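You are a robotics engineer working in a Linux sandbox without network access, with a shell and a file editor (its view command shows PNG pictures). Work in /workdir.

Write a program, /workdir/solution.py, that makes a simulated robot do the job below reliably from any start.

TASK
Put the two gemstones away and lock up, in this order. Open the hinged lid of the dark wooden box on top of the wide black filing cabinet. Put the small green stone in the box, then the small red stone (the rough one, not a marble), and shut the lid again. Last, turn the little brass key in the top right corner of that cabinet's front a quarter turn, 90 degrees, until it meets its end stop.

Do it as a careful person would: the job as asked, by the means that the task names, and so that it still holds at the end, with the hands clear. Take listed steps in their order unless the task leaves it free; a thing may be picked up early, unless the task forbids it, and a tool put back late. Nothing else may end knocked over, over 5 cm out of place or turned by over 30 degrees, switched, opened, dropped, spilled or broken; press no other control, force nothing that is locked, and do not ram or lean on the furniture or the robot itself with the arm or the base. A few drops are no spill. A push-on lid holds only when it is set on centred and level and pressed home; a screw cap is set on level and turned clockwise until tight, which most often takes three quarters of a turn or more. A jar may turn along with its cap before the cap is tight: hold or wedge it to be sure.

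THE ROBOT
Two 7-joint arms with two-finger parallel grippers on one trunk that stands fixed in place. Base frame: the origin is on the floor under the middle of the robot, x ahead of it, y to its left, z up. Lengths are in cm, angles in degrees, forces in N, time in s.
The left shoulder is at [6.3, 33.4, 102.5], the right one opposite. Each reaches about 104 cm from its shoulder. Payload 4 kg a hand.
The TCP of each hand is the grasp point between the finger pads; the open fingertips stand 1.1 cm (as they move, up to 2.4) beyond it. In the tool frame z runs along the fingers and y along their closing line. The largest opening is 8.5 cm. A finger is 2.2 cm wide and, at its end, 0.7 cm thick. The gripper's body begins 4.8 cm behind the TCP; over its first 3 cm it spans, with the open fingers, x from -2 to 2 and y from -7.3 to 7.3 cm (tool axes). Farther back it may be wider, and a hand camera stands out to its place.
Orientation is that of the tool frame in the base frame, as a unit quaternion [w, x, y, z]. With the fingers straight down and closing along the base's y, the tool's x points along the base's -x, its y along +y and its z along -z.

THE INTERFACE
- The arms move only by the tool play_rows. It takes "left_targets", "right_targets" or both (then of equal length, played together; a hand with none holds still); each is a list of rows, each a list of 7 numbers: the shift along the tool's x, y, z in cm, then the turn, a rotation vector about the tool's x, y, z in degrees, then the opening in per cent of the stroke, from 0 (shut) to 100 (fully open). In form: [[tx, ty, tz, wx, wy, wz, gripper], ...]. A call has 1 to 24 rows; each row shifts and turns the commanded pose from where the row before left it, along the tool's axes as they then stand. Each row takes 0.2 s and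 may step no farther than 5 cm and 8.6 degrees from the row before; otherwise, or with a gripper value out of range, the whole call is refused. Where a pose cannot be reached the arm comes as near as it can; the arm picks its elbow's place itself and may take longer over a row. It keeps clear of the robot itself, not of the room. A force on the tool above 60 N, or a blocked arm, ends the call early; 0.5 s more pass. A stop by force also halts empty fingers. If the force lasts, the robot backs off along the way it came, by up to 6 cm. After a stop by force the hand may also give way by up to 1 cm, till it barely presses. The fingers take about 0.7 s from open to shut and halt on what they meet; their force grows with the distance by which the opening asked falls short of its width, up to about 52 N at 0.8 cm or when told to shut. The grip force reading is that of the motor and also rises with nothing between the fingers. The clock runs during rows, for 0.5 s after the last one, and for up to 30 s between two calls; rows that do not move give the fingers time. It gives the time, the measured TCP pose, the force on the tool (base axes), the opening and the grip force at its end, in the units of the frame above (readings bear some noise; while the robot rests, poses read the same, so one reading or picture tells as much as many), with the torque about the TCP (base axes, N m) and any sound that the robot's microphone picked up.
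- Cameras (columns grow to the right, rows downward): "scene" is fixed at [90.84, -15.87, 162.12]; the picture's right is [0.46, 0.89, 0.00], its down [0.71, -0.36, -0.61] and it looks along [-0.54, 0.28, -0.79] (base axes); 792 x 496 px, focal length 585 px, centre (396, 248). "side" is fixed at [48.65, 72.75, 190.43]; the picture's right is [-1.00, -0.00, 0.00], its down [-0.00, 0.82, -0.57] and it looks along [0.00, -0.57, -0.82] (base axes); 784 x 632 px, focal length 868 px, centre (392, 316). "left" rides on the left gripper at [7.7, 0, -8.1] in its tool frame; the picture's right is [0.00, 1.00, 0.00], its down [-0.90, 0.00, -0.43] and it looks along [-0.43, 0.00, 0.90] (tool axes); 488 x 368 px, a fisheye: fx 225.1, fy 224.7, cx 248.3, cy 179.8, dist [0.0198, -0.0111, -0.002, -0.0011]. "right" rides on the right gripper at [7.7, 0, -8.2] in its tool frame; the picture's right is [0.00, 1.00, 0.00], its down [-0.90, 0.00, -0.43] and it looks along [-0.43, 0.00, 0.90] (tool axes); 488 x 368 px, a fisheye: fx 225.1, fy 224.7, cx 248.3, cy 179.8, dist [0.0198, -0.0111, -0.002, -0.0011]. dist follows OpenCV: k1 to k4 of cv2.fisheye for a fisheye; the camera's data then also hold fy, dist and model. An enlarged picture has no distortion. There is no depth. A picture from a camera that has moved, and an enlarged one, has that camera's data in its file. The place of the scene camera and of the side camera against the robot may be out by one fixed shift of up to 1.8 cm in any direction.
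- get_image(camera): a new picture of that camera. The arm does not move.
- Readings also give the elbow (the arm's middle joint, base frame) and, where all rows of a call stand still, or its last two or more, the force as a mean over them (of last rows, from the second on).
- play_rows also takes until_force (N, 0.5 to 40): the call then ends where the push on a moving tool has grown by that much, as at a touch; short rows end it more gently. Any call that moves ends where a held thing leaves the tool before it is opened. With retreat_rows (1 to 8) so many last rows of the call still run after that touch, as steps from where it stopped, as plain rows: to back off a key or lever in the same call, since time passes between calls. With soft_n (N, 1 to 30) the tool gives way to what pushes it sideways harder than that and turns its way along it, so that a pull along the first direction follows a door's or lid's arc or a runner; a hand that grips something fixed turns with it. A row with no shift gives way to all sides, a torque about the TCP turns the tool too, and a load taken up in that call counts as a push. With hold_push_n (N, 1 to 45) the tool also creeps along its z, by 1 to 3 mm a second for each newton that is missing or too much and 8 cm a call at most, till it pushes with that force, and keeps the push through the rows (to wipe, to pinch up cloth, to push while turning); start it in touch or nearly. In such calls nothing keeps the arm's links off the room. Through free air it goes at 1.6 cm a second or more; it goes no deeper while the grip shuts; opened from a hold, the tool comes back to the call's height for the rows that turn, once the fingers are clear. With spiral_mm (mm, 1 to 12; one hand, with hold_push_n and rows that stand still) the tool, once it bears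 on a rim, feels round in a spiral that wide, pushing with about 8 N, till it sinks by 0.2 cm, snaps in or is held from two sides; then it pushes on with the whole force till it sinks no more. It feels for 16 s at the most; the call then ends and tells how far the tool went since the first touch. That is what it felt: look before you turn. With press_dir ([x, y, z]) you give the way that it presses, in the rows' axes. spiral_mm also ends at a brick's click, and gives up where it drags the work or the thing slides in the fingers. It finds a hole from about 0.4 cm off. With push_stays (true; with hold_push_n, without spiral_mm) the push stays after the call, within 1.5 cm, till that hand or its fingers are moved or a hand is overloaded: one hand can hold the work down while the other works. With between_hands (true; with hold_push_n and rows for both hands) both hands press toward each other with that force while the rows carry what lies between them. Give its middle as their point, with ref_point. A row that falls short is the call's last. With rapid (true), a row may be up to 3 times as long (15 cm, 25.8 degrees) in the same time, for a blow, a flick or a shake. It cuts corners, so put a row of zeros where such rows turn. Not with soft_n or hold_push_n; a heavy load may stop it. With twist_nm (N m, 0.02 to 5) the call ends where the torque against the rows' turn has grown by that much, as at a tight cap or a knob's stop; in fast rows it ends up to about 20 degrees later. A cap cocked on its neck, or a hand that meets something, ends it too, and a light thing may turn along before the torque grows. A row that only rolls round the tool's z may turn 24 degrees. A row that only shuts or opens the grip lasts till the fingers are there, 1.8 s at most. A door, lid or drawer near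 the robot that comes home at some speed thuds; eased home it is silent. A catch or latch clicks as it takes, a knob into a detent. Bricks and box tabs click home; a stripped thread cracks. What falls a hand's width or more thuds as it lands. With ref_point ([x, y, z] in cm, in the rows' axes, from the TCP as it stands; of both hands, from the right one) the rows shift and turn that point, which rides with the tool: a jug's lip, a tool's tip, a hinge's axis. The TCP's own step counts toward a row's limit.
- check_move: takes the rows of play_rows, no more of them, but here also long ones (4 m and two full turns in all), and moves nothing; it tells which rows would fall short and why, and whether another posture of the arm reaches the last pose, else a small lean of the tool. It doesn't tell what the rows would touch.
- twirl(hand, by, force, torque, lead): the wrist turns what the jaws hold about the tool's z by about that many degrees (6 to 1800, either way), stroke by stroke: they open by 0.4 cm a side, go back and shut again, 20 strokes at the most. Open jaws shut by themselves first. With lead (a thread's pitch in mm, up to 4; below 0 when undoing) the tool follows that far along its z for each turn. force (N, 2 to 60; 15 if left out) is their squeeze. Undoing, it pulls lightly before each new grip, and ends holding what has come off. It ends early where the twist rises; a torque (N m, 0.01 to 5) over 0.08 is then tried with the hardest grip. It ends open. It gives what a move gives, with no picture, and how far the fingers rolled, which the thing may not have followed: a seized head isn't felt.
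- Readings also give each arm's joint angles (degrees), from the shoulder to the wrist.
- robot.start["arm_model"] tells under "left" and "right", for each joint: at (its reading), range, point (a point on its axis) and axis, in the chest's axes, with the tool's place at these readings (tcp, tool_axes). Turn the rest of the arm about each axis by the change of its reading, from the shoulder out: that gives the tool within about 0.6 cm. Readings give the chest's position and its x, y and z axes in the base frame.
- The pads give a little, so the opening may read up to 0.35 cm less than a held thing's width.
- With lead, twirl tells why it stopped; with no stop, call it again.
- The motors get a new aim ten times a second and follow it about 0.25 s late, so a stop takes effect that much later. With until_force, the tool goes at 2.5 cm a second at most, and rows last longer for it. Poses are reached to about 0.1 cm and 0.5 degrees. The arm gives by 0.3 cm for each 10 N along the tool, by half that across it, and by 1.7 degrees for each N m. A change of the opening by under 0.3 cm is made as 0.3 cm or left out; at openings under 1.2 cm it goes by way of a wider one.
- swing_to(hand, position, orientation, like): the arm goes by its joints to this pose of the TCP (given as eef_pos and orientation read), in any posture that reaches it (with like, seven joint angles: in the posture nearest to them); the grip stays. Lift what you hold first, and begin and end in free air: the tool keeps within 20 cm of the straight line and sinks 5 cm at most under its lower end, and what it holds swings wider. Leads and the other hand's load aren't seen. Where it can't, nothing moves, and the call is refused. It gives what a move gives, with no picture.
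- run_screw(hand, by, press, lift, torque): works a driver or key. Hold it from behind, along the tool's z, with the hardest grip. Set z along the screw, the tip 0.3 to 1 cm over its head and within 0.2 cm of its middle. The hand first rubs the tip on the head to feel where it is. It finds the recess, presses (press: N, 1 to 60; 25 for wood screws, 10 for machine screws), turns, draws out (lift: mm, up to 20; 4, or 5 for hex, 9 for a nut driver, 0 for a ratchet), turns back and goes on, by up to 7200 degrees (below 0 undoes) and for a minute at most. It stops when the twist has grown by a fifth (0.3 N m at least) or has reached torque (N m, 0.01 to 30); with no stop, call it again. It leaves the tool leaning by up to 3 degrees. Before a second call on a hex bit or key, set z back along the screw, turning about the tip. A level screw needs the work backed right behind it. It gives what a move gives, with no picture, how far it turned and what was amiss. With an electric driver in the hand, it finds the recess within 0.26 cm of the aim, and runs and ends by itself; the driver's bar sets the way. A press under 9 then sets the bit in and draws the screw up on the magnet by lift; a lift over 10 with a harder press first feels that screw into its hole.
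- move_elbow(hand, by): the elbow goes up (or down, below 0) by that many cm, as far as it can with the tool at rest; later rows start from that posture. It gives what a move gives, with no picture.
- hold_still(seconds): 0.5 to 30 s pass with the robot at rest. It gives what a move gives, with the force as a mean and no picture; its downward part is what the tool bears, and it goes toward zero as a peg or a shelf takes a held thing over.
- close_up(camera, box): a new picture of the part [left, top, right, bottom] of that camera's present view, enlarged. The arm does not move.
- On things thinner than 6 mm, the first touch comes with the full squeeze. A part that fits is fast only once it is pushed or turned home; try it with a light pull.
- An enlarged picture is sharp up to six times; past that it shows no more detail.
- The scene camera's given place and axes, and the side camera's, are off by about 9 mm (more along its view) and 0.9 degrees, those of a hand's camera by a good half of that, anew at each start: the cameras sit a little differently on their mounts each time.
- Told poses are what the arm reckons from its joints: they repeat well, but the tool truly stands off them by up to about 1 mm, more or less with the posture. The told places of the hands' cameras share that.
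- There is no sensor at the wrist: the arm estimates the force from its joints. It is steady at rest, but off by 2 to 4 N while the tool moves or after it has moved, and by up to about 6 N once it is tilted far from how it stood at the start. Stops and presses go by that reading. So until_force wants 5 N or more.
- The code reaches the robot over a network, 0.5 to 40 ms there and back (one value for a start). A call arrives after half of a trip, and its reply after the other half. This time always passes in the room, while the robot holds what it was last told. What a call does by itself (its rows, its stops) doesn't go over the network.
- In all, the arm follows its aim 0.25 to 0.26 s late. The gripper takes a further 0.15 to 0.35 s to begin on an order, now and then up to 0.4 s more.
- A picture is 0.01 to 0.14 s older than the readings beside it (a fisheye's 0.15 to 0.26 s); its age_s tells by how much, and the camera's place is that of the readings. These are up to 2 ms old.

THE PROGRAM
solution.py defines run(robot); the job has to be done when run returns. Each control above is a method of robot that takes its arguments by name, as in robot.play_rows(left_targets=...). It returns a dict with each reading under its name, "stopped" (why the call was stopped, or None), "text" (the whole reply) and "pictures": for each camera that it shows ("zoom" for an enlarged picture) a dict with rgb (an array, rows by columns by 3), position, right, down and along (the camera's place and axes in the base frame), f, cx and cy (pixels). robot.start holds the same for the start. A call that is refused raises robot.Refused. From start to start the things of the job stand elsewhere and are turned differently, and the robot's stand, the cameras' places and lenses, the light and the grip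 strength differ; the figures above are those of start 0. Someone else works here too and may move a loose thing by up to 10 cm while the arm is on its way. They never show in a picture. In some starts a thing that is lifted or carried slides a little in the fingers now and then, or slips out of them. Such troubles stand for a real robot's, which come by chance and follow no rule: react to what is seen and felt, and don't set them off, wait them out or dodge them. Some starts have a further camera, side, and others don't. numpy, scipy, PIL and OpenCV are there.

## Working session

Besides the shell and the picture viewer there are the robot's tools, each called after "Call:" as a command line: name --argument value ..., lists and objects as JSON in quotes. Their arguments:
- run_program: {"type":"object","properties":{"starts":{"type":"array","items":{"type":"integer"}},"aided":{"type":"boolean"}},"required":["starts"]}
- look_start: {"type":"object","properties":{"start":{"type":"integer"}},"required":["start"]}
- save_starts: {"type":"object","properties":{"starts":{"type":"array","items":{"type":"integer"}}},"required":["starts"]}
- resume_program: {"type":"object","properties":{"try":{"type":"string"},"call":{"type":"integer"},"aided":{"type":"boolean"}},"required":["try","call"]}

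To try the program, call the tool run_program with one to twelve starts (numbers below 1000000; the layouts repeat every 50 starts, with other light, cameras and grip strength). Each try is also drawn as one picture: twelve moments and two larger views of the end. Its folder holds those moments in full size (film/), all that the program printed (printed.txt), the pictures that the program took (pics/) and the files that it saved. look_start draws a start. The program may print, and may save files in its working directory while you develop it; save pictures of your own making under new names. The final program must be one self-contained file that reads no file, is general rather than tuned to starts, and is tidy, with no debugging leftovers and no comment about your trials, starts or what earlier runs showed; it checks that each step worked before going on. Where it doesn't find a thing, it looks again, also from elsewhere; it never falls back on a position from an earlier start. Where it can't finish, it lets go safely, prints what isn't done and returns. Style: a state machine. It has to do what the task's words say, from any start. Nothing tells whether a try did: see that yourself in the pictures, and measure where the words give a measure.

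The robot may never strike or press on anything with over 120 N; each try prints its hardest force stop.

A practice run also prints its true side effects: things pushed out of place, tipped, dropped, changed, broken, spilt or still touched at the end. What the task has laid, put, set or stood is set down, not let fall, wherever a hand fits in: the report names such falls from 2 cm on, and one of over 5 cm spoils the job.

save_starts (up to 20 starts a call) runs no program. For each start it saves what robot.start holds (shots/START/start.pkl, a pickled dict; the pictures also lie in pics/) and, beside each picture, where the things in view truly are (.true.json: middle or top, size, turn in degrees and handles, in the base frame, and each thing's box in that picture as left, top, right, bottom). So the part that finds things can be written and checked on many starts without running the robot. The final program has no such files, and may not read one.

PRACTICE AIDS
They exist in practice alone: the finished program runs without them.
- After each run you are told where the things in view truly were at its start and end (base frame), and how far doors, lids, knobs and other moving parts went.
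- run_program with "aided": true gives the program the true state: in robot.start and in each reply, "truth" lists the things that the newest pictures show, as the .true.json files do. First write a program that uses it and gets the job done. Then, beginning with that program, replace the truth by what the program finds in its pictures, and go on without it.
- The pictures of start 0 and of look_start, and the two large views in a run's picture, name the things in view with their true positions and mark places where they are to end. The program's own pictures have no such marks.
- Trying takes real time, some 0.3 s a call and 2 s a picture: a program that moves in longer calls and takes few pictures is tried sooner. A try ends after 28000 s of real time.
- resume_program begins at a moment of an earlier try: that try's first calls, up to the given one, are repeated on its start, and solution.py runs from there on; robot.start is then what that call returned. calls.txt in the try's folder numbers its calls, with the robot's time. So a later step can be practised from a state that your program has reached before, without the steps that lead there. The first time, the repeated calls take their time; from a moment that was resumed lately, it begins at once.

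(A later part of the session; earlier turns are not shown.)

```bash
cd /workdir; cat src/20_planning.py
```

```text
# ---------------------------------------------------------------- planning

@dataclass
class Plan:
    poses: np.ndarray       # the path, from the stand-off on
    joints: np.ndarray      # the posture at its beginning
    cost: float
    gap: float = 0.0        # the opening on the way in
    detail: object = None


def shortage(value, wanted):
    """0 where a value is as large as wanted, and 1 where there is nothing of it."""
    return np.maximum(1 - value / wanted, 0)


def cheapest(plans):
    return min((plan for plan in plans if plan), key=lambda plan: plan.cost, default=None)


def pick_path(arm, paths, costs, solids, tries=240):
    """Of many tool paths, the cheapest that the arm can follow in one posture; its index is the detail."""
    chain = arm.chain
    costs = np.where(chain.stretch(paths).max(1) < 0, costs + arm.whim(len(costs)), np.inf)
    order = [i for i in np.argsort(costs)[:tries] if np.isfinite(costs[i])]
    best = None
    for begin in range(0, len(order), 30):
        if best and best.cost < costs[order[begin]] + 0.5:
            break
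        seeds = arm.seeds()
        index = np.repeat(order[begin:begin + 30], len(seeds))
        joints, miss = chain.inverse(paths[index, 0], np.tile(seeds, (len(index) // len(seeds), 1)), 24, pull=0.5)
        index, joints = index[miss < 0.1], joints[miss < 0.1]
        if not len(index):
            continue
        postures, miss = chain.track(paths[index], joints)
        margin = chain.margin(postures).min(1)
        jump = np.abs(np.diff(postures, axis=1)).max((1, 2), initial=0)
        bend = np.abs(postures[..., 5]).min(1)
        room = clearance(*chain.link_balls(postures), solids + chain.trunk).min(1)
        total = (costs[index] + 3 * shortage(margin, 25) ** 2 + 2 * shortage(bend, 25) + 4 * shortage(room, 4) ** 2
                 + (postures[:, 0, 5] < 0) + np.abs(joints - arm.joints).sum(1) / 350)
        total[(miss > 0.1) | (margin < 8) | (jump > 40) | (room < 0.7)] = np.inf
        i = total.argmin()
        if np.isfinite(total[i]) and (not best or total[i] < best.cost):
            best = Plan(paths[index[i]], joints[i], total[i], detail=index[i])
    return best


def stand_off(pose, distances, way=None):
    """Poses that lead up to a pose: along the tool, or along a given way."""
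    way = -pose[..., :3, 2] if way is None else way
    return shift(np.asarray(distances, float)[:, None] * way[..., None, :]) @ pose[..., None, :, :]


@dataclass
class Pinch:
    """A hold on the tab by its two ends, on which the hand pivots while the lid swings.

    The pitch is the hand's angle about the hinge, from the lid's normal towards the tab; the lean
    tips the hand along the hinge; bite is how far the pads reach past the pivot, across and along them.
    """
    roll: float
    lean: float
    pitches: tuple
    pivot: tuple
    bite: tuple
    outward = 0.0

    def gap(self):
        return 2 * TAB_HALF[1] * np.cos(np.radians(self.lean)) + 0.6 * abs(np.sin(np.radians(self.lean)))

    def openings(self):
        """On the way to the tab, and while it is held."""
        return self.gap() + 1.2, self.gap() - 0.2

    def in_lid(self, part):
        """The tool's pose in the lid's frame at this part of the swing."""
        pitch = self.pitches[0] + part * (self.pitches[1] - self.pitches[0])
        depth = fingertip(self.gap()) - self.bite[1] - TAB_HALF[1] * abs(np.sin(np.radians(self.lean)))
        across = (PAD_HALF_WIDTH - self.bite[0]) * np.cos(np.radians(self.roll))
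        return (shift(self.pivot) @ spin(Y, pitch) @ spin(X, self.lean) @ hand_down(self.roll, 0)
                @ shift([across, 0, -depth]))


@dataclass
class Fork:
    """The tab lies loosely between the pads, one above it and one below; yaw is about the lid's normal."""
    roll: float
    yaw: float
    outward = 1.0

    def gap(self):
        return 1.3

    def openings(self):
        return 1.7, self.gap()

    def in_lid(self, part):
        side = np.sign(self.yaw)
        corner = [2 * LID_HALF[0] + 0.22, 0.9 * side * np.cos(np.radians(2 * self.yaw)), TAB_MIDDLE[2]]
        return (shift(corner + 0 * part[:, None]) @ spin(Z, self.yaw) @ along(Y, -side * PAD_HALF_WIDTH)
                @ spin(Y, -90.0) @ spin(Z, self.roll) @ along(Z, -fingertip(self.gap())))


def swing_path(hold, box, target, count):
    """By two stand-offs to the tab, round the hinge to the target angle, and off the tab again."""
    parts = np.linspace(0, 1, count)
    lids = box.lid_frame(box.angle + parts * (target - box.angle))
    swing = lids @ hold.in_lid(parts)
    ways = unit(hold.outward * lids[:, :3, 0] - swing[:, :3, 2])
    near, away = stand_off(swing[0], [3.5], ways[0]), stand_off(swing[-1], [4.5], ways[-1])
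    return np.concatenate([stand_off(near[0], [7], unit(ways[0] + Z)), near, swing, away])


def eased_swing(hold, box, target):
    """The swing in fine steps, which get very short where the lid comes home. While the lid stands up,
    a pinch bears down on the hinge a little, so that the loose box is not lifted."""
    angles = np.linspace(box.angle, target or 6.0, 25)[1:]
    if not target:
        angles = np.append(angles, np.linspace(5.0, 0.0, 16))
    sink = (1 - hold.outward) * 0.1 * np.clip((angles - 30) / 40, 0, 1)
    return box.lid_frame(angles) @ along(X, -sink) @ hold.in_lid((angles - box.angle) / (target - box.angle))


@functools.lru_cache(maxsize=None)
def firmest_pinches(lean):
    """For each pair of pitches, the pinch with the deepest bite that keeps the pads off the lid between them."""
    pitches = np.array([-42, -38, -34, -29, -22, -12, 0, 12, 24, 40, 56, 72, 88, 102, 114, 124, 133, 141, 148.0])
    pivots = ((14.76, 0.0, 0.41), (14.87, 0.0, 0.51), (14.87, 0.0, 0.31))
    holds = list(itertools.product(pivots, itertools.product(*[(0.14, 0.22, 0.3, 0.4, 0.55, 0.8)] * 2)))
    x, y, z = grid(np.linspace(-1, 1, 15), (-1, 1), np.linspace(-1, 1, 25))
    rim = np.stack([x, y, z], -1)[(abs(x) == 1) | (z == 1)]
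    lid, free, firmness = Block(shift(LID_MIDDLE), LID_HALF), [], []
    for pivot, bite in holds:
        pinch = Pinch(0.0, lean, (0, 1), pivot, bite)
        points = np.concatenate([apply(pad.frame, rim * pad.half) for pad in pads(pinch.gap())])
        poses, links = pinch.in_lid(pitches), hand_balls(round(pinch.openings()[0], 1), fingers=False)
        free.append(np.minimum(lid.distance(apply(poses, points)).min(1), hand_clearance(poses, links, [lid])) > 0.1)
        firmness.append(min(bite) + 0.1 * max(bite) + TAB_MIDDLE[0] + TAB_HALF[0] - pivot[0])
    blocked = np.cumsum(np.pad(~np.array(free), ((0, 0), (1, 0))), 1)
    found = []
    for i, j in itertools.product(range(len(pitches)), repeat=2):
        scores = np.where(blocked[:, max(i, j) + 1] == blocked[:, min(i, j)], firmness, 0)
        if scores.max() > 0:
            found.append((scores.max(), Pinch(0.0, lean, (pitches[i], pitches[j]), *holds[scores.argmax()])))
    return found


def tab_holds(swing):
    """All holds that suit a swing of the lid by this angle, each with its cost."""
    for roll, yaw in itertools.product((90.0, -90.0), (15, 30, 45, 58, 68, 76, 82, 86)):
        for side in (1, -1):
            yield 1.0 + np.sin(np.radians(2 * yaw)) ** 2 + (yaw > 80), Fork(roll, side * yaw)
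    for lean, roll in itertools.product((0, 10, -10, 19, -19, 26, -26), (0.0, 180.0)):
        for firmness, pinch in firmest_pinches(abs(lean)):
            pivoting = (pinch.pitches[1] - pinch.pitches[0]) / swing
            if -0.15 <= pivoting <= 1.4:
                cost = 12 * shortage(firmness, 0.8) ** 2 + (lean / 17) ** 2 + abs(pivoting)
                yield cost, replace(pinch, roll=roll, lean=lean)


def plan_lid(arm, scene, targets):
    """A hold that takes the lid to one of the target angles, each of which comes with a handicap."""
    box, solids, best = scene.box, scene.solids(lid=False), None
    for target, handicap in targets:
        if best and best.cost < handicap + 2:
            break
        costs, holds = zip(*tab_holds(target - box.angle))
        paths = np.array([swing_path(hold, box, target, 9) for hold in holds])
        costs = handicap + np.array(costs) + 8 * np.maximum(paths[:, :, 2, 2].max(1), 0)
        costs[arm.chain.stretch(paths).max(1) > 0] = np.inf
        to_lid = np.linalg.inv(box.lid_frame(np.linspace(box.angle, target, 9)))
        for rank, i in enumerate(np.argsort(costs)):
            if rank > 400 or np.isinf(costs[i]):
                costs[i] = np.inf
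                continue
            balls = hand_balls(round(holds[i].openings()[0], 1), fingers=False)
            room = hand_clearance(paths[i], balls, solids).min()
            off_lid = hand_clearance(to_lid @ paths[i, 2:-1], balls, [Block(shift(LID_MIDDLE), LID_HALF)]).min()
            off_box = hand_clearance(paths[i], hand_balls(round(holds[i].gap(), 1)), [box.body(Walls)]).min()
            costs[i] += 5 * shortage(room, 2.0) ** 2 + 2 * shortage(off_lid, 0.6) ** 2
            if room < 0.05 or off_lid < 0.05 or off_box < 0.05:
                costs[i] = np.inf
        plan = pick_path(arm, paths, costs, solids)
        if plan:
            hold = holds[plan.detail]
            best = cheapest([best, replace(plan, gap=hold.openings()[0], detail=(hold, target))])
    return best


def stone_grasps(stone, top, heading, tilt):
    """Tool poses that hold a lying stone, with the fingertips just off the cabinet's top."""
    tip = fingertip(stone.breadth(heading + 90))
    sine, cosine = np.sin(np.radians(tilt)), np.cos(np.radians(tilt))
    slide = np.clip(0.8 * np.tan(np.radians(tilt)), -0.6, 0.6)
    depth = (stone.middle[2] - top - 0.3 - PAD_HALF_WIDTH * abs(sine) + slide * sine) / cosine
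    return shift(stone.middle) @ hand_down(heading, tilt) @ shift(np.stack([slide, 0 * tip, depth - tip], -1))


def plan_pick(arm, scene, stone):
    """A way to a lying stone, by which the fingers take it across its narrow side if they can."""
    heading, tilt, spare, upward = grid(stone.heading + np.arange(0, 360, 10), np.arange(-50, 51, 10), (2.2, 1.2), (0, 1))
    grasps = stone_grasps(stone, scene.top(), heading, tilt)
    way = unit(np.where(upward[:, None] > 0, Z, -grasps[:, :3, 2]))
    paths = stand_off(grasps, [9, 6, 3, 1.5, 0], way)
    breadth = stone.breadth(heading + 90)
    gaps = np.round((breadth + spare) * 2) / 2
    others = scene.solids(but=[stone.name], furniture=False) + scene.furniture()[1:]
    room, above = np.full(len(paths), -1.0), np.zeros(len(paths))
    for gap in np.unique(gaps):
        some = (gaps == gap) & (arm.chain.stretch(paths).max(1) < 0)
        room[some] = hand_clearance(paths[some], hand_balls(gap), others).min(1)
        above[some] = hand_clearance(grasps[some], hand_balls(gap, fingers=False), scene.furniture()[:1])
    askew = np.radians(heading - stone.heading)
    costs = (3 * np.sin(2 * askew) ** 2 + (6 if stone.on_rock else 2) * (breadth - stone.width) + (tilt / 30) ** 2
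             + (2.2 - spare) + 6 * shortage(room, 2.0) ** 2 + 0.1 * upward)
    costs[(room < 0.25) | (above < 0.8)] = np.inf
    plan = pick_path(arm, paths, costs, scene.solids())
    return plan and replace(plan, gap=gaps[plan.detail], detail=(heading[plan.detail], tilt[plan.detail]))


def lifting_path(arm, scene):
    """Poses that lift the stone just taken and keep it over the top, away from the edges; None if there are none."""
    x, y = grid(*[np.arange(-8, 8.1, 2)] * 2)
    asides = np.stack([x, y, 0 * x], -1)
    paths = shift(asides[:, None] * np.array([0, 0.5, 1, 1])[:, None] + np.outer([1.2, 2.4, 4, 8], Z)) @ arm.pose
    room = hand_clearance(paths, arm.balls(), scene.solids(furniture=False) + scene.furniture()[1:]).min(1)
    postures, miss = arm.chain.track(paths, np.tile(arm.joints, (len(paths), 1)))
    fits = (room > 0.2) & (miss < 0.1) & (arm.chain.margin(postures).min(1) > 5)
    costs = scene.overhang(place_of(paths[:, -1]), 9) + np.hypot(x, y) / 8 + 5 * shortage(room, 1.5)
    return list(paths[np.where(fits, costs, np.inf).argmin()]) if fits.any() else None


def stone_sag(poses, stone, held):
    """How far a held stone reaches below its middle; held is its frame in the tool's."""
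    upward = (poses @ held)[..., 2, :3]
    return np.linalg.norm(upward * [stone.length / 2, stone.width / 2, STONE_HEIGHT / 2], axis=-1)


def plan_stow(arm, scene, stone, held, gap):
    """A way into the box that brings the held stone as near to its floor as the hand fits."""
    box = scene.box
    floor = box.frame[2, 3] + BOX_FLOOR
    balls = hand_balls(gap + 0.8)
    inside = [s for s in scene.stones if s.name != stone.name and s.middle is not None and box.holds(s.middle)]
    outer = [solid for solid in scene.solids(but=[s.name for s in scene.stones]) if not isinstance(solid, Walls)]
    outer = [solid for solid in outer if solid.distance(apply(box.frame, 14 * Z)) < 30]
    away = bearing(place_of(box.frame) - arm.chain.shoulder)

    def rate(values):
        x, y, lift, heading, tilt, lean, upward = values.T
        poses = hand_down(heading, tilt) @ spin(X, lean)
        middle = apply(box.frame, np.stack([x, y, 0 * x], -1).clip(-5, 5))
        middle[:, 2] = floor + stone_sag(poses, stone, held) + np.abs(lift)
        poses = shift(middle - apply(poses, place_of(held))) @ poses
        way = unit(upward.clip(0, 1)[:, None] * Z - (1 - upward.clip(0, 1))[:, None] * poses[:, :3, 2])
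        paths = np.concatenate([stand_off(along(Z, 0.8) @ poses, [13.5, 9, 6, 3, 0], way), poses[:, None]], 1)
        carried = apply(paths, place_of(held))[..., None, :]
        walls = np.minimum(hand_clearance(paths, balls, [box.body(Walls)]),
                           clearance(carried, stone.length / 2 - 0.2, [box.body(Walls), box.lid()])).min(1)
        room = hand_clearance(paths[:, ::2], balls, outer).min(1)
        room = np.minimum(room, hand_clearance(poses, balls, [box.lid()]))
        tips = apply(poses, balls[0])[..., 2].min(1) - 0.36 - floor
        stretch = arm.chain.stretch(paths).max(1)
        apart = np.min([np.linalg.norm((middle - s.middle)[:, :2], axis=1) for s in inside] or [np.hypot(x, y) * 1.3], 0)
        beside = hand_clearance(poses, balls, [s.solid() for s in inside])
        costs = (2.5 * np.abs(lift) + 5 * shortage(walls, 0.8) ** 2 + 5 * shortage(room, 1.2) ** 2
                 + 6 * shortage(tips, 0.3) * 0.3 + (4 if inside else 1.5) * shortage(apart, 4.0) + 0.5 * shortage(beside, 0.3).clip(0, 3)
                 + (tilt / 45) ** 2 + (lean / 30) ** 2 + np.maximum(stretch + 0.8, 0) + 5 * np.maximum(stretch, 0))
        return paths, costs, (walls > 0.25) & (room > 0.3) & (stretch < 0) & (np.abs(lift) < 4)

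    found = []
    for heading in heading_of(box.frame) + np.arange(45, 360, 90):
        off = np.radians(heading - away)
        mean = np.array([0, 0, 0.3, heading, 15 * np.cos(off), 15 * np.sin(off), 0.3])
        for effort in (1, 3):
            values, costs = refine(lambda values: rate(values)[1], mean, [2.5, 2.5, effort, 18, 18, 15, 0.4],
                                   rounds=6 + 3 * effort, count=110 * effort, seed=int(heading) % 360)
            paths, costs, fits = rate(values[:60:4])
            found += [(paths[i], costs[i], abs(values[4 * i, 2])) for i in np.flatnonzero(fits)]
            if min((cost for _, cost, _ in found), default=99) < 5:
                break
    if not found:
        return None
    paths, costs, lifts = map(np.array, zip(*found))
    plan = pick_path(arm, paths, costs, scene.solids())
    return plan and replace(plan, gap=gap, detail=lifts[plan.detail])


def box_effort(arm, scene):
    """How awkward it is for an arm to open the box where it stands, and to lay a stone in it."""
    lid, stone = plan_lid(arm, scene, LID_OPENINGS[:2]), replace(scene.stones[-1], middle=Z * STONE_HEIGHT / 2)
    held = np.linalg.inv(stone_grasps(stone, 0.0, stone.heading, 0.0)) @ stone.frame()
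    stow = plan_stow(arm, replace(scene, box=Box(scene.box.frame, LID_OPENINGS[0][0])), stone, held, stone.width)
    return sum(min(plan.cost, 15) if plan else 15 for plan in (lid, stow))


def handier_place(arm, scene):
    """A free place nearer to the robot for a box that is hard to reach, or None if it is best left alone."""
    best, least = None, box_effort(arm, scene) - 2
    for distance in (4, 6, 8, 10) if least > 5 else ():
        box = Box(along(scene.cabinet[:3, 0], -distance) @ scene.box.frame)
        room = clearance(box.skin(), 0.0, scene.things())
        if room < 1.5 or scene.overhang(place_of(box.frame), 4) > scene.overhang(place_of(scene.box.frame), 4) + 0.3:
            break
        effort = box_effort(arm, replace(scene, box=box)) + distance / 8 + 3 * shortage(room, 5)
        if effort < least:
            best, least = box.frame, effort
    return best


def plan_slide(arm, scene, goal):
    """A way to slide the shut box to a place, with the spread fingertips pressed on the trailing half of its lid."""
    box, gap = scene.box, 6.0
    centres, radii = hand_balls(gap)
    touch = apply(box.lid().frame, LID_HALF * Z) - 3 * unit(place_of(goal) - place_of(box.frame))
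    heading, tilt = grid(bearing(touch - arm.chain.shoulder) + np.arange(-60, 61, 15), np.arange(0, 61, 10))
    poses = hand_down(heading, tilt)
    lowest = (apply(poses, centres)[..., 2] - radii).min(1)
    poses = shift(touch - apply(poses, fingertip(gap) * Z) * [1, 1, 0] - lowest[:, None] * Z) @ poses
    paths = np.concatenate([stand_off(poses, [7, 0.3], Z), stand_off(goal @ np.linalg.inv(box.frame) @ poses, [0.3, 7], Z)], 1)
    room = hand_clearance(paths, (centres, radii), scene.solids(lid=False)).min(1)
    costs = np.where(room > 0.8, ((tilt - 25) / 30) ** 2 + 4 * shortage(room, 2.5), np.inf)
    plan = pick_path(arm, paths, costs, scene.solids())
    return plan and replace(plan, gap=gap)


def plan_lay(arm, scene, stone, held, arms):
    """A way to lay the held stone on a free spot of the top, if it can be within reach of all the arms."""
    x, y, heading = grid(np.arange(7, 30, 3.0), np.arange(7, 42, 3.0), np.arange(0, 360, 30.0))
    frames = scene.cabinet @ shift(np.stack([x, y, 0 * x + STONE_HEIGHT / 2], -1)) @ spin(Z, heading)
    paths = stand_off(frames @ np.linalg.inv(held), [8, 4, 0], Z)
    others = scene.solids(but=[stone.name], furniture=False) + scene.furniture()[1:]
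    room = hand_clearance(paths[:, ::2], hand_balls(6.0), others).min(1)
    free = clearance(place_of(frames)[:, None] + np.outer([0, 8, 16], Z), 0.0, others)
    far = np.max([np.linalg.norm(place_of(frames) - each.chain.shoulder, axis=1) for each in arms], 0)
    costs = np.where(room > 1, 6 * shortage(free, 10) + 3 * shortage(room, 4) + far / 8, np.inf)
    return pick_path(arm, paths, costs, scene.solids())


def key_poses(key, slope, roll, angles):
    """Tool poses that hold the key's bow while it turns; key is the bow's middle, x into the lock."""
    sine, cosine = np.sin(np.radians(slope)), np.cos(np.radians(slope))
    bite = 0.9
    back = bite * cosine + PAD_HALF_WIDTH * sine - 0.9
    return (key @ spin(X, angles) @ along(X, -max(back, 0)) @ hand_down(0.0, 90 - slope) @ spin(Z, roll)
            @ along(Z, bite - fingertip(0.3)))


def plan_key(arm, scene, key):
    """A hold on the key's bow; where room is short, the hand leads the bow and the closing fingers turn it."""
    slopes, rolls, leads = grid(np.arange(20, 91, 5), (0.0, 180.0), (0, 15, 30))
    turns = [key_poses(key.frame, slope, roll, np.linspace(min(key.angle + lead, 60), 100, 8))
             for slope, roll, lead in zip(slopes, rolls, leads)]
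    paths = np.array([np.concatenate([stand_off(t[0], [6, 3]), t, stand_off(t[-1], [3, 6])]) for t in turns])
    room = hand_clearance(paths, hand_balls(2.5, fingers=False), scene.solids() + arm.chain.trunk).min(1)
    costs = np.where(room > 0.4, (slopes / 70) ** 2 + 6 * shortage(room, 2.0) ** 2 + rolls / 180 + leads / 8, np.inf)
    plan = pick_path(arm, paths, costs, scene.solids())
    return plan and replace(plan, gap=2.5, detail=(slopes[plan.detail], rolls[plan.detail], leads[plan.detail]))


def plan_look(arm, scene, points, distance, towards=Z, apart=()):
    """A pose from which the hand's camera sees most of the points from about this far and this side.

    It keeps away from the places in apart, from which pictures have been taken already.
    """
    rng, count, middle = np.random.default_rng(3), 2500, points.mean(0)
    ways = unit(unit(towards) + 0.33 * rng.standard_normal((count, 3)))
    eyes = middle + ways * distance * rng.uniform(0.8, 1.3, (count, 1))
    poses = hand_down(bearing(middle - arm.chain.shoulder) + rng.uniform(-60, 60, count), rng.uniform(0, 75, count))
    poses = shift(eyes - apply(poses, apply(np.linalg.inv(arm.sight.tool), arm.sight.eye))) @ poses
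    keep = arm.chain.stretch(poses) < -0.5
    if not keep.any():
        return None
    poses, eyes, ways = poses[keep], eyes[keep], ways[keep]
    mask = arm.sight.mask(arm.gap, True) if arm.load else arm.sight.open
    seen = arm.sight.at(mask, apply(arm.sight.tool @ np.linalg.inv(poses), points)) > 0.99
    for screen in scene.screens():
        seen &= ~screen.hides(points, eyes[:, None])
    costs = 12 * (1 - seen.mean(1)) + 6 * (1 - ways @ unit(towards)) + np.linalg.norm(eyes - middle, axis=1) / distance * 2
    for eye in apart:
        costs += 6 * shortage(np.linalg.norm(eyes - eye, axis=1), 22)
    if arm.load:
        costs += scene.overhang(place_of(poses), 9)
    best = np.argsort(costs)[:300]
    room = hand_clearance(poses[best], hand_balls(STROKE), scene.solids() + arm.chain.trunk)
    costs = np.where(room > 3, costs[best] + 3 * shortage(room, 8), np.inf)
    return pick_path(arm, poses[best, None], costs, scene.solids(), tries=90)


def plan_transit(arm, scene, end):
    """Postures to swing through to a posture, clear of everything; a load stays low over the top if it can."""
    chain, begin, ready, rng = arm.chain, arm.joints, arm.ready, np.random.default_rng(2)
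    balls, solids, parts = arm.balls(), scene.solids() + arm.chain.trunk, np.linspace(0, 1, 12)[:, None]

    def rooms(joints):
        hand = hand_clearance(chain.forward(joints)[0], balls, solids)
        return np.minimum(hand, clearance(*chain.link_balls(joints), solids))

    def rate(routes):
        joints = routes[:, :-1, None] + parts * np.diff(routes, axis=1)[:, :, None]
        joints = joints.reshape(len(routes), -1, 7)
        tool = place_of(chain.forward(joints)[0])
        from_ends = [np.abs(joints - posture).max(-1) for posture in (begin, end)]
        wanted = np.minimum.reduce([np.full(joints.shape[:2], 2.5)] + [r + d / 8 for r, d in zip(at_ends, from_ends)])
        lack = np.maximum(wanted - rooms(joints), 0).max(1)
        length = np.linalg.norm(np.diff(tool, axis=1), axis=-1).sum(1)
        cost = length / 10 + np.abs(np.diff(routes, axis=1)).max(-1).sum(1) / 60 + 8 * lack
        if arm.load:
            cost += 2 * scene.overhang(tool, 7).mean(1) + 0.5 * scene.overhang(tool, 2).max(1) + 0.1 * tool[..., 2].max(1)
        return lack, cost

    at_ends = rooms(np.array([begin, end])) - 0.1
    mean, spread = np.linspace(begin, end, 4)[1:3], np.full((2, 7), 14.0)
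    (lack,), (cost,) = rate(np.array([[begin, *mean, end]]))
    if lack == 0 and not arm.load:
        return [end]
    best = cost - 0.5, lack, []
    for count in range(12):
        vias = mean + spread * rng.standard_normal((36, 2, 7))
        if count == 0:
            homeward = np.array([1, 1, 1, 1, 0.5, 0.5, 0]) * (ready - mean)
            vias = 0.4 * vias + 0.6 * mean + rng.uniform(0, 1, (36, 1, 1)) * homeward
        vias = np.clip(vias, chain.limits[:, 0] + 10, chain.limits[:, 1] - 10)
        lack, cost = rate(np.concatenate([np.tile(begin, (36, 1, 1)), vias, np.tile(end, (36, 1, 1))], 1))
        elite = np.argsort(cost)[:6]
        mean, spread = vias[elite].mean(0), 0.5 * spread + 0.5 * vias[elite].std(0)
        if cost[elite[0]] < best[0]:
            best = cost[elite[0]], lack[elite[0]], vias[elite[0]]
        if count >= 3 and best[1] < 0.3:
            break
    if best[1] > 1.5:
        raise Trouble("no clear way for the arm")
    return [*best[2], end]
```

```bash
cd /workdir; cat src/30_views.py src/50_arm.py src/90_dev.py
```

```text
# ---------------------------------------------------------------- pictures

class View:
    """A picture with its camera; mount is the correction of the camera's pose, in its own axes."""

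    def __init__(self, picture, mount, tool, gap=STROKE, cast=None, loaded=False):
        self.told = shift(picture["position"])
        self.told[:3, :3] = np.transpose([picture["right"], picture["down"], picture["along"]])
        self.pose, self.tool, self.gap, self.loaded = self.told @ mount, tool, gap, loaded
        self.focal = np.array([picture["f"], picture.get("fy", picture["f"])])
        self.centre = np.array([picture["cx"], picture["cy"]]) - 0.5
        self.lens = picture["dist"] if picture.get("model") == "fisheye" else None
        self.rgb = picture["rgb"].astype(np.float32)
        self.cast = self.own_cast() if cast is None else cast

    @property
    def eye(self):
        return place_of(self.pose)

    def project(self, points, pose=None):
        pose = self.pose if pose is None else pose
        local = (points - place_of(pose)) @ pose[:3, :3]
        flat, depth = local[..., :2], local[..., 2:]
        if self.lens is None:
            return self.centre + self.focal * flat / np.maximum(depth, 0.01)
        radius = np.linalg.norm(flat, axis=-1, keepdims=True) + 1e-9
        angle = np.arctan2(radius, depth)
        return self.centre + self.focal * flat / radius * angle * np.polyval([*self.lens[::-1], 1], angle ** 2)

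    def at(self, image, points):
        return sample(image, self.project(points))

    def scale(self, points):
        """Pixels to the cm at these points."""
        return self.focal[0] / np.linalg.norm(points - self.eye, axis=-1)

    def open(self):
        return self.mask(self.gap, self.loaded)

    def mask(self, gap, loaded):
        """1 where the picture shows the room, 0 on the hand with its load and outside the lens's circle."""
        mask = np.ones(self.rgb.shape[:2], np.float32)
        if self.lens is not None:
            rows, columns = np.indices(mask.shape)
            mask[np.hypot(columns - self.centre[0], rows - self.centre[1]) > self.focal[0]] = 0
        centres, radii = hand_balls(round(gap, 1))
        ahead = (centres[:, 2] > -9.6) & (np.abs(centres[:, 0]) < 3)
        centres, radii = centres[ahead], radii[ahead]
        if loaded:
            centres, radii = np.vstack([centres, (fingertip(gap) - 0.7) * Z]), np.append(radii, 1.7)
        centres = apply(self.tool, centres)
        for pixel, radius in zip(self.project(centres), self.scale(centres) * (1.15 * radii + 0.2)):
            cv2.circle(mask, tuple(int(c) for c in pixel.clip(-9999, 9999)), int(radius), 0, -1)
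        return mask

    def own_cast(self):
        """The colour cast, as logarithms, taking the dark parts of the picture to be grey."""
        shown = blur(self.rgb, 1.0)[self.open > 0]
        dark = shown[shown.sum(1) <= np.percentile(shown.sum(1), 35)] + 4
        return np.median(np.log(dark / dark.mean(1, keepdims=True)), 0)

    def tones(self):
        """Brightness, redness and yellowness, on a logarithmic scale."""
        rgb = blur(self.rgb, 0.6 if self.lens is not None else 0.9)
        red, green, blue = np.moveaxis(np.log(rgb + 4) - self.cast, -1, 0)
        return np.dstack([0.5 * np.log(rgb.mean(-1) + 8), red - green, 0.6 * (green - blue)]).astype(np.float32)

    def soft_tones(self):
        return blur(self.tones, 1.3 if self.lens is not None else 3.0)

    def sees(self, points, blocks=()):
        seen = self.at(self.open, points) > 0.99
        for block in blocks:
            seen &= ~block.hides(points, self.eye)
        return seen


def sample(image, pixels):
    """The image at these pixels, interpolated; 0 outside of it."""
    flat = pixels.reshape(-1, 2).astype(np.float32)
    rows = np.pad(flat, ((0, -len(flat) % 1024), (0, 0))).reshape(-1, 1024, 2)
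    values = cv2.remap(image, rows, None, cv2.INTER_LINEAR).reshape((-1,) + image.shape[2:])
    return values[:len(flat)].reshape(pixels.shape[:-1] + image.shape[2:])


def blur(image, pixels):
    return cv2.GaussianBlur(image, (0, 0), pixels)


def plane(frame, xs, ys, z=0.0):
    """A raster of points in a frame's xy plane; rows go along x."""
    x, y = np.meshgrid(xs, ys, indexing="ij")
    return apply(frame, np.stack([x, y, np.full(x.shape, z)], -1).reshape(-1, 3)).reshape(x.shape + (3,))


def cross_cuts(pixels, offsets):
    """For edges given by their two ends' pixels: the unit normals, and rows of pixels across them."""
    first, last = pixels[..., 0, :], pixels[..., 1, :]
    normal = unit((last - first)[..., ::-1] * [1, -1] + 1e-9)
    spots = np.linspace(first, last, 7, axis=-2)
    return normal, spots[..., None, :, :] + np.asarray(offsets)[:, None, None] * normal[..., None, None, :]


def edge_steps(image, pixels, width):
    """By how much the image changes across each edge."""
    sides = sample(image, cross_cuts(pixels, (-width, width))[1]).mean(-2)
    return np.linalg.norm(sides[..., 1, :] - sides[..., 0, :], axis=-1)


def snap_edges(image, pixels, reach):
    """For each edge, the strongest step in the image within reach: its normal, its line's level, its strength."""
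    offsets = np.arange(-np.ceil(2 * reach) - 4, np.ceil(2 * reach) + 5) / 2
    normal, cuts = cross_cuts(pixels, offsets)
    profiles = sample(image, cuts).mean(-2)
    steps = np.linalg.norm(profiles[:, 4:] - profiles[:, :-4], axis=-1)
    peaks = (steps[:, 1:-1] >= steps[:, :-2]) & (steps[:, 1:-1] >= steps[:, 2:])
    best = (peaks * steps[:, 1:-1] * np.exp(-0.5 * (offsets[3:-3] / reach) ** 2)).argmax(1)
    rows = np.arange(len(best))
    before, peak, after = (steps[rows, best + k] for k in range(3))
    offset = offsets[3:-3][best] + np.clip(0.25 * (after - before) / (2 * peak - before - after + 1e-9), -0.3, 0.3)
    return normal, (normal * pixels.mean(1)).sum(-1) + offset, peak * peaks[rows, best]


def fit_edges(outlines, guess, spread, reaches, begin=None, contrast=0.12):
    """Fits a model's edges to those in the pictures; returns its values and the share of edges that agree.

    outlines(values) lists, for each picture, its image and a function from values to the edges' end pixels.
    """
    guess = np.array(guess, float)
    values = guess if begin is None else begin
    for reach in reaches:
        marks = [(pixels, *snap_edges(image, pixels(values), reach)) for image, pixels in outlines(values)
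                 if len(pixels(values))]
        if not marks:
            return values, 0.0
        weights = np.tanh(np.concatenate([mark[3] for mark in marks]) / contrast) ** 2

        def misses(trial):
            return np.concatenate([(normal * pixels(trial).mean(1)).sum(-1) - level for pixels, normal, level, _ in marks])

        def residuals(trial):
            miss = misses(trial)
            return np.concatenate([weights * miss / 0.6 / np.hypot(1, miss / (0.35 * reach + 0.2)) ** 0.85,
                                   (trial - guess) / spread])

        values = least_squares(residuals, values, x_scale=spread, max_nfev=25).x
    return values, float(np.mean(weights * (np.abs(misses(values)) < 1.0)))


def pieces(ends, count):
    """Cuts edges, given by their ends, into shorter ones."""
    ends = np.asarray(ends, float)
    cuts = np.linspace(ends[:, 0], ends[:, 1], count + 1, axis=1)
    return np.stack([cuts[:, :-1], cuts[:, 1:]], 2).reshape(-1, 2, 3)


def mount_pose(values):
    values = np.asarray(values)
    return shift(values[..., :3]) @ spin(values[..., 3:], np.ones(values.shape[:-1]))


def pad_outline(gap):
    """The edges of the finger pads that the hand's camera sees against the room."""
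    y, tip, edges = gap / 2, fingertip(gap), []
    for side in (1, -1):
        inner, outer = side * y, side * (y + PAD_THICKNESS)
        edges += [[(1.03, inner + 0.12 * side, tip - 0.2), (1.03, outer - 0.12 * side, tip - 0.2)]]
        if gap > 4:
            edges += list(pieces([[(-0.6, inner, tip), (0.6, inner, tip)]], 2))
            edges += list(pieces([[(-1.1, inner, tip - 0.6), (-1.1, inner, tip - 3.2)]], 3))
        else:
            edges += [[(1.1, outer - 0.07 * side, tip - 0.45), (1.1, outer - 0.07 * side, tip - 0.9)]]
    return np.array(edges)


def calibrate(shut, spread):
    """How a hand's camera truly sits, from pictures at one pose with the fingers shut and spread."""
    change = np.abs(np.log(blur(shut.rgb, 0.7) + 25) - np.log(blur(spread.rgb, 0.7) + 25))
    edges = apply(shut.tool, np.concatenate([pad_outline(shut.gap), pad_outline(spread.gap)]))
    local = apply(np.linalg.inv(shut.told), edges.reshape(-1, 3))
    play = np.array([0.35, 0.35, 0.35, 0.35, 0.35, 0.35])

    def pixels(values):
        moved = apply(np.linalg.inv(mount_pose(values)), local)
        return shut.project(moved, np.eye(4)).reshape(moved.shape[:-2] + (-1, 2, 2))

    coarse = blur(np.minimum(change, 0.5), 2.5)

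    def rate(values):
        return -edge_steps(coarse, pixels(values), 4.0).mean(-1)

    across, down, depth = grid(np.arange(-1.2, 1.21, 0.06), np.arange(-1.2, 1.21, 0.06), np.arange(-0.9, 0.91, 0.3))
    trials = np.pad(np.stack([across, down, depth], -1), ((0, 0), (0, 3)))
    rough = refine(rate, trials[rate(trials).argmin()], [0.04, 0.04, 0.15, 0, 0, 0.6], rounds=5, count=120)[0][0]
    image = blur(np.abs(shut.rgb - spread.rgb), 0.7) / 120
    found, agreeing = fit_edges(lambda _: [(image, pixels)], np.zeros(6), play, (5, 2.5, 1.5), begin=rough)
    return mount_pose(found) if agreeing > 0.45 else None

# ---------------------------------------------------------------- the arms

class Arm:
    """One arm with its gripper and its camera."""
    SEEDS = np.array([[15, 30, swivel, 70, 0, bend, roll] for swivel, bend, roll in
                      [(0, 55, -120), (0, 55, 0), (0, 55, 120), (0, -45, -120), (0, -45, 0), (0, -45, 120),
                       (45, 55, -60), (-45, 55, 60)]], float)

    def __init__(self, robot, side):
        self.robot, self.side, self.chain = robot, side, Chain(robot.start, side)
        self.read(robot.start)
        self.asked, self.mount, self.sight = STROKE, np.eye(4), None
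        self.load = self.held = None                # the stone in the fingers, and its frame in the tool's
        self.doubt, self.rng = 0.0, np.random.default_rng(4)
        rest = shift([34, np.sign(self.chain.shoulder[1]) * 33, 112]) @ hand_down(0.0, 37)
        self.ready = self.chain.inverse(rest[None], np.array([[20, -20, 0, 120, 0, 45, -30.0]]), 50, pull=0.5)[0][0]

    def at_rest(self):
        """The room that this arm takes up while it waits."""
        hand = apply(self.chain.forward(self.ready)[0], hand_balls(STROKE)[0])
        return [Cloud(self.chain.link_balls(self.ready)[0], 7.0), Cloud(hand, 4.0)]

    def balls(self):
        """The hand, with what it holds, as balls in the tool's frame."""
        centres, radii = hand_balls(round(max(self.gap, self.asked), 1))
        if self.load:
            return np.vstack([centres, place_of(self.held)]), np.append(radii, self.load.length / 2)
        return centres, radii

    def seeds(self):
        return np.vstack([self.SEEDS, self.joints])

    def whim(self, count):
        """Noise on the costs of plans, so that a step that failed is tried in another way."""
        return self.doubt * self.rng.random(count)

    def read(self, reply):
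        self.pose, self.joints = read_pose(reply, self.side), np.array(reply[self.side + "_joint angles"])
        self.gap, self.squeeze = reply[self.side + "_finger_gap"], reply[self.side + "_gripper_force"]
        return reply.get("stopped")

    def rows(self, poses, step, turn):
        rows, pose = [], self.pose
        for goal in poses:
            twist, way = turn_between(pose, goal), place_of(goal) - place_of(pose)
            count = int(np.ceil(max(np.linalg.norm(way) / step, np.linalg.norm(twist) / turn, 0.1)))
            for _ in range(count):
                rows.append([*map(float, [*way / count @ pose[:3, :3], *twist / count]), 100 * self.asked / STROKE])
                pose = shift(way / count) @ pose @ spin(twist / count, 1.0)
        return rows

    def move(self, poses, step=3.0, turn=6.0, **stops):
        """Takes the tool straight through the poses; tells why it was stopped, if it was."""
        rows = self.rows(poses, step, turn)
        for begin in range(0, len(rows), 24):
            stopped = self.read(self.robot.play_rows(**{self.side + "_targets": rows[begin:begin + 24]}, **stops))
            if stopped:
                return stopped
        return None

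    def reach(self, poses, **options):
        """As move, where nothing should be in the way."""
        stopped = self.move(poses, **options)
        if stopped or np.linalg.norm(place_of(self.pose) - place_of(poses[-1])) > 0.8:
            raise Trouble(f"the {self.side} hand did not get there ({stopped})")

    def check(self, poses):
        rows = self.rows(poses, 400, 360)
        if "every row is in reach" not in self.robot.check_move(**{self.side + "_targets": rows})["text"]:
            raise Trouble(f"the {self.side} arm cannot follow the path")

    def grip(self, gap):
        gap = float(np.clip(gap, 0, STROKE))
        if abs(gap - self.asked) > 0.05:
            self.asked = gap
            self.read(self.robot.play_rows(**{self.side + "_targets": [[0] * 6 + [100 * gap / STROKE]]}))

    def swing(self, joints, splits=2):
        """Goes by the joints to a posture nearby."""
        pose, begin = self.chain.forward(joints)[0], self.joints
        try:
            reply = self.robot.swing_to(hand=self.side, position=place_of(pose).tolist(), like=joints.tolist(),
                                        orientation=np.roll(Rotation.from_matrix(pose[:3, :3]).as_quat(), 1).tolist())
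        except self.robot.Refused:
            if not splits:
                return self.reach([pose])
            self.swing((begin + joints) / 2, splits - 1)
            return self.swing(joints, splits - 1)
        if self.read(reply):
            raise Trouble(f"the {self.side} arm was stopped on its way ({reply['stopped']})")

    def travel(self, joints, scene):
        """Goes round everything in the scene to a posture."""
        for via in plan_transit(self, scene, joints):
            hops = int(np.ceil(np.max(np.abs(via - self.joints) / [40, 40, 40, 40, 60, 60, 190]) - 0.01))
            for posture in np.linspace(self.joints, via, hops + 1)[1:]:
                self.swing(posture)

    def settle(self):
        self.read(self.robot.hold_still(seconds=0.5))

    def picture(self, box=None):
        """A view through the hand's camera; with box, that part of it enlarged."""
        if box is None:
            picture = self.robot.get_image(camera=self.side)["pictures"][self.side]
        else:
            picture = self.robot.close_up(camera=self.side, box=box)["pictures"]["zoom"]
        return View(picture, self.mount, self.pose, self.gap, self.sight and self.sight.cast, bool(self.load))

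    def look(self):
        self.settle()
        return self.picture()

    def look_at(self, point, radius):
        self.settle()
        return self.picture_of(point, radius)

    def picture_of(self, point, radius):
        """An enlarged view of the room round a point."""
        point = apply(self.sight.tool @ np.linalg.inv(self.pose), point)
        size = np.array(self.sight.rgb.shape[1::-1])
        half = np.clip(radius * self.sight.scale(point), 35, 100)
        middle = np.clip(self.sight.project(point), half + 25, size - half - 25)
        return self.picture([int(edge) for edge in (*middle - half, *middle + half)])

    def calibrate(self):
        """Finds how the camera truly sits on the hand, from where it sees the fingers."""
        views = []
        for gap in (0, STROKE):
            self.grip(gap)
            self.settle()
            views.append(self.picture([138, 150, 358, 340]))
        mount = calibrate(*views)
        if mount is None:
            raise Trouble(f"the {self.side} camera does not see the fingers clearly")
        self.mount = mount
        self.sight = self.picture()

# ---- dev only
import pickle, time, traceback, copy
TRUTH = False
np.set_printoptions(precision=2, suppress=True, linewidth=200)
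class Spy:
    def __init__(s, robot):
        s.r=robot; s.start=robot.start; s.Refused=robot.Refused; s.truth={}; s.t=0; s.n=0; s.f=open('log.txt','w'); s.views=[]; s.take(robot.start); s.depth=0
    def take(s,r):
        for t in r.get('truth') or []: s.truth[t['name']]=t
    def log(s,*a): print(f'{s.t:6.1f} #{s.n}',*a,file=s.f,flush=True)
    def __getattr__(s,name):
        def call(**k):
            s.n+=1
            try: r=getattr(s.r,name)(**k)
            except s.Refused as e: s.log('  REFUSED',name,str(e)[:200]); raise
            s.take(r); s.t=r.get('time_s',s.t)
            h=k.get('hand') or ('left' if 'left_targets' in k else 'right')
            if name=='play_rows':
                rows=k[h+'_targets']; snd=[l for l in r['text'].split('\n') if 'sound' in l.lower() or 'heard' in l.lower()]
                s.log('  .rows',h[0],len(rows),f'g{rows[-1][-1]:.0f}','F',r[h+'_contact_force'],'T',r[h+'_wrist_torque'],'gap',r[h+'_finger_gap'],r[h+'_gripper_force'],(r['stopped'] or '')[:90],*snd)
            if name=='swing_to': s.log('  .swing',h[0],np.array(k['position']).round(),'dq',int(np.abs(np.array(r[h+'_joint angles'])-k['like']).max()),r['stopped'] or '')
            if name=='check_move' and 'every row' not in r['text']: s.log('  CHECK',r['text'][:400])
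            return r
        return call
def _tbox(T):
    b=T.get('keepsake box'); l=T.get('keepsake box lid')
    if not (b and l): return None
    a=np.array(l['axis']); h1=np.degrees(np.arctan2(a[0],-a[1])); h=b['yaw']-90.; h+=0.5*((h1-h+180)%360-180)
    B=Box(standing([*b['centre'][:2],h]),float(l['now']) if l['now']>.5 else 0.)
    e=np.mean([np.zeros(3),np.array(l['pivot'])-place_of(B.lid_frame()),np.array(l['handles'][0])-apply(B.lid_frame(),[14.7,0,.4])],0)
    return Box(shift(e*[1,1,0])@B.frame,B.angle)
def _short(x):
    if isinstance(x,Plan): return f'Plan c{x.cost:.1f} gap{x.gap:.1f} {x.detail} q{x.joints.round()}'.replace('np.float64','').replace('np.int64','')
    if isinstance(x,Box):
        v=box_values(x); t=_tbox(SPY.truth)
        if not t: return f'Box{v}'
        d=v-box_values(t); d[2]=(d[2]+180)%360-180
        return f"Box true{box_values(t).round(1)} err{d.round(1)} tab{t.tab().local(place_of(x.tab().frame))}"
    if isinstance(x,Key):
        k=SPY.truth.get('filing cabinet key')
        return f'Key{place_of(x.frame)} {x.angle:.1f}'+(f" err{place_of(x.frame)-k['handles'][0]} now {k['now']}" if k else '')
    if isinstance(x,(tuple,list)): return '('+', '.join(map(_short,x[:1] if x and isinstance(x[0],Column) else x[:3]))+')'
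    if isinstance(x,Column): return f'Col{x.foot}'
    if isinstance(x,np.ndarray): return str(x[:3,3] if x.shape==(4,4) else x)
    if isinstance(x,float): return f'{x:.2f}'
    return str(x)
def _true(name,a,r,tr):
    t=_tbox(SPY.truth)
    if name=='find_box' and t: return t
    if name=='track_box' and t: return t
    return r
CALLS=[]; SCORES=[]; _bf=best_fit
def best_fit(fits):
    r=_bf(fits); SCORES.append(r[1]); return r
def _wrap(name):
    f=globals()[name]
    def g(*a,**k):
        if SPY.depth: return f(*a,**k)
        keep=name[:4] in('find','fit_','meas','trac')
        if keep: CALLS.append((name,SPY.t,[[getattr(v,'idx',None) for v in x] if isinstance(x,list) and x and isinstance(x[0],View) else x.idx if isinstance(x,View) else _plain(x) for x in a],copy.deepcopy(SPY.truth)))
        t=time.process_time(); SPY.depth+=1; SCORES.clear()
        try: r=f(*a,**k)
        finally: SPY.depth-=1
        who=a[0].side[0] if isinstance(a[0],Arm) else ''
        st=[x for x in a if isinstance(x,Stone)]; tr=st and SPY.truth.get({'green':'malachite stone','red':'jasper stone'}[st[0].name])
        SPY.log(' ',name,who,f'[{len(CALLS)-1}]' if keep else '',_short(r) if name!='plan_transit' else len(r),*( [st[0].name] if st else []),*(['true',tr['centre'],tr['yaw']] if tr and keep else []),f'{time.process_time()-t:.1f}s',f'score {np.array(SCORES[-2:])}' if name[-4:] in('_box','_key') and keep else '')
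        return _true(name,a,r,tr) if TRUTH else r
    globals()[name]=g
def _plain(x):
    if isinstance(x,(Box,Stone,Scene,Column,Key)): return (type(x).__name__,{k:_plain(v) for k,v in vars(x).items()})
    if isinstance(x,dict): return {k:_plain(v) for k,v in x.items()}
    if isinstance(x,list): return [_plain(v) for v in x]
    return x
for _n in 'calibrate find_cabinet find_box track_box find_goblet find_dish find_stone find_stowed measure_stone find_key track_key handier_place plan_slide plan_lid plan_pick plan_stow plan_lay plan_key plan_look plan_transit'.split(): _wrap(_n)
_vinit=View.__init__
def _vi(s,picture,*a,**k):
    _vinit(s,picture,*a,**k); s.idx=len(SPY.views); SPY.views.append((picture,a,k,SPY.t))
View.__init__=_vi
def _state(name):
    f=getattr(Job,name)
    def g(self):
        SPY.log(name.upper())
        try: return f(self)
        except Trouble as e: SPY.log('TROUBLE',e); raise
    g.__name__=name; setattr(Job,name,g)
for _n in 'prepare survey inspect fetch_box return_box open_lid shut_lid locate_stone pick_stone stow_stone hand_over turn_key check_key recover finish'.split():
    if hasattr(Job,_n): _state(_n)
def run(robot):
    global SPY
    SPY=Spy(robot)
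    try: Job(SPY).run()
    except Exception: SPY.log(traceback.format_exc()); print(traceback.format_exc()[-600:])
    finally:
        for p,*_ in SPY.views: p['rgb']=cv2.imencode('.png',p['rgb'])[1] if p['rgb'].ndim==3 else p['rgb']
        pickle.dump((SPY.views,CALLS),open('views.pkl','wb'))
```

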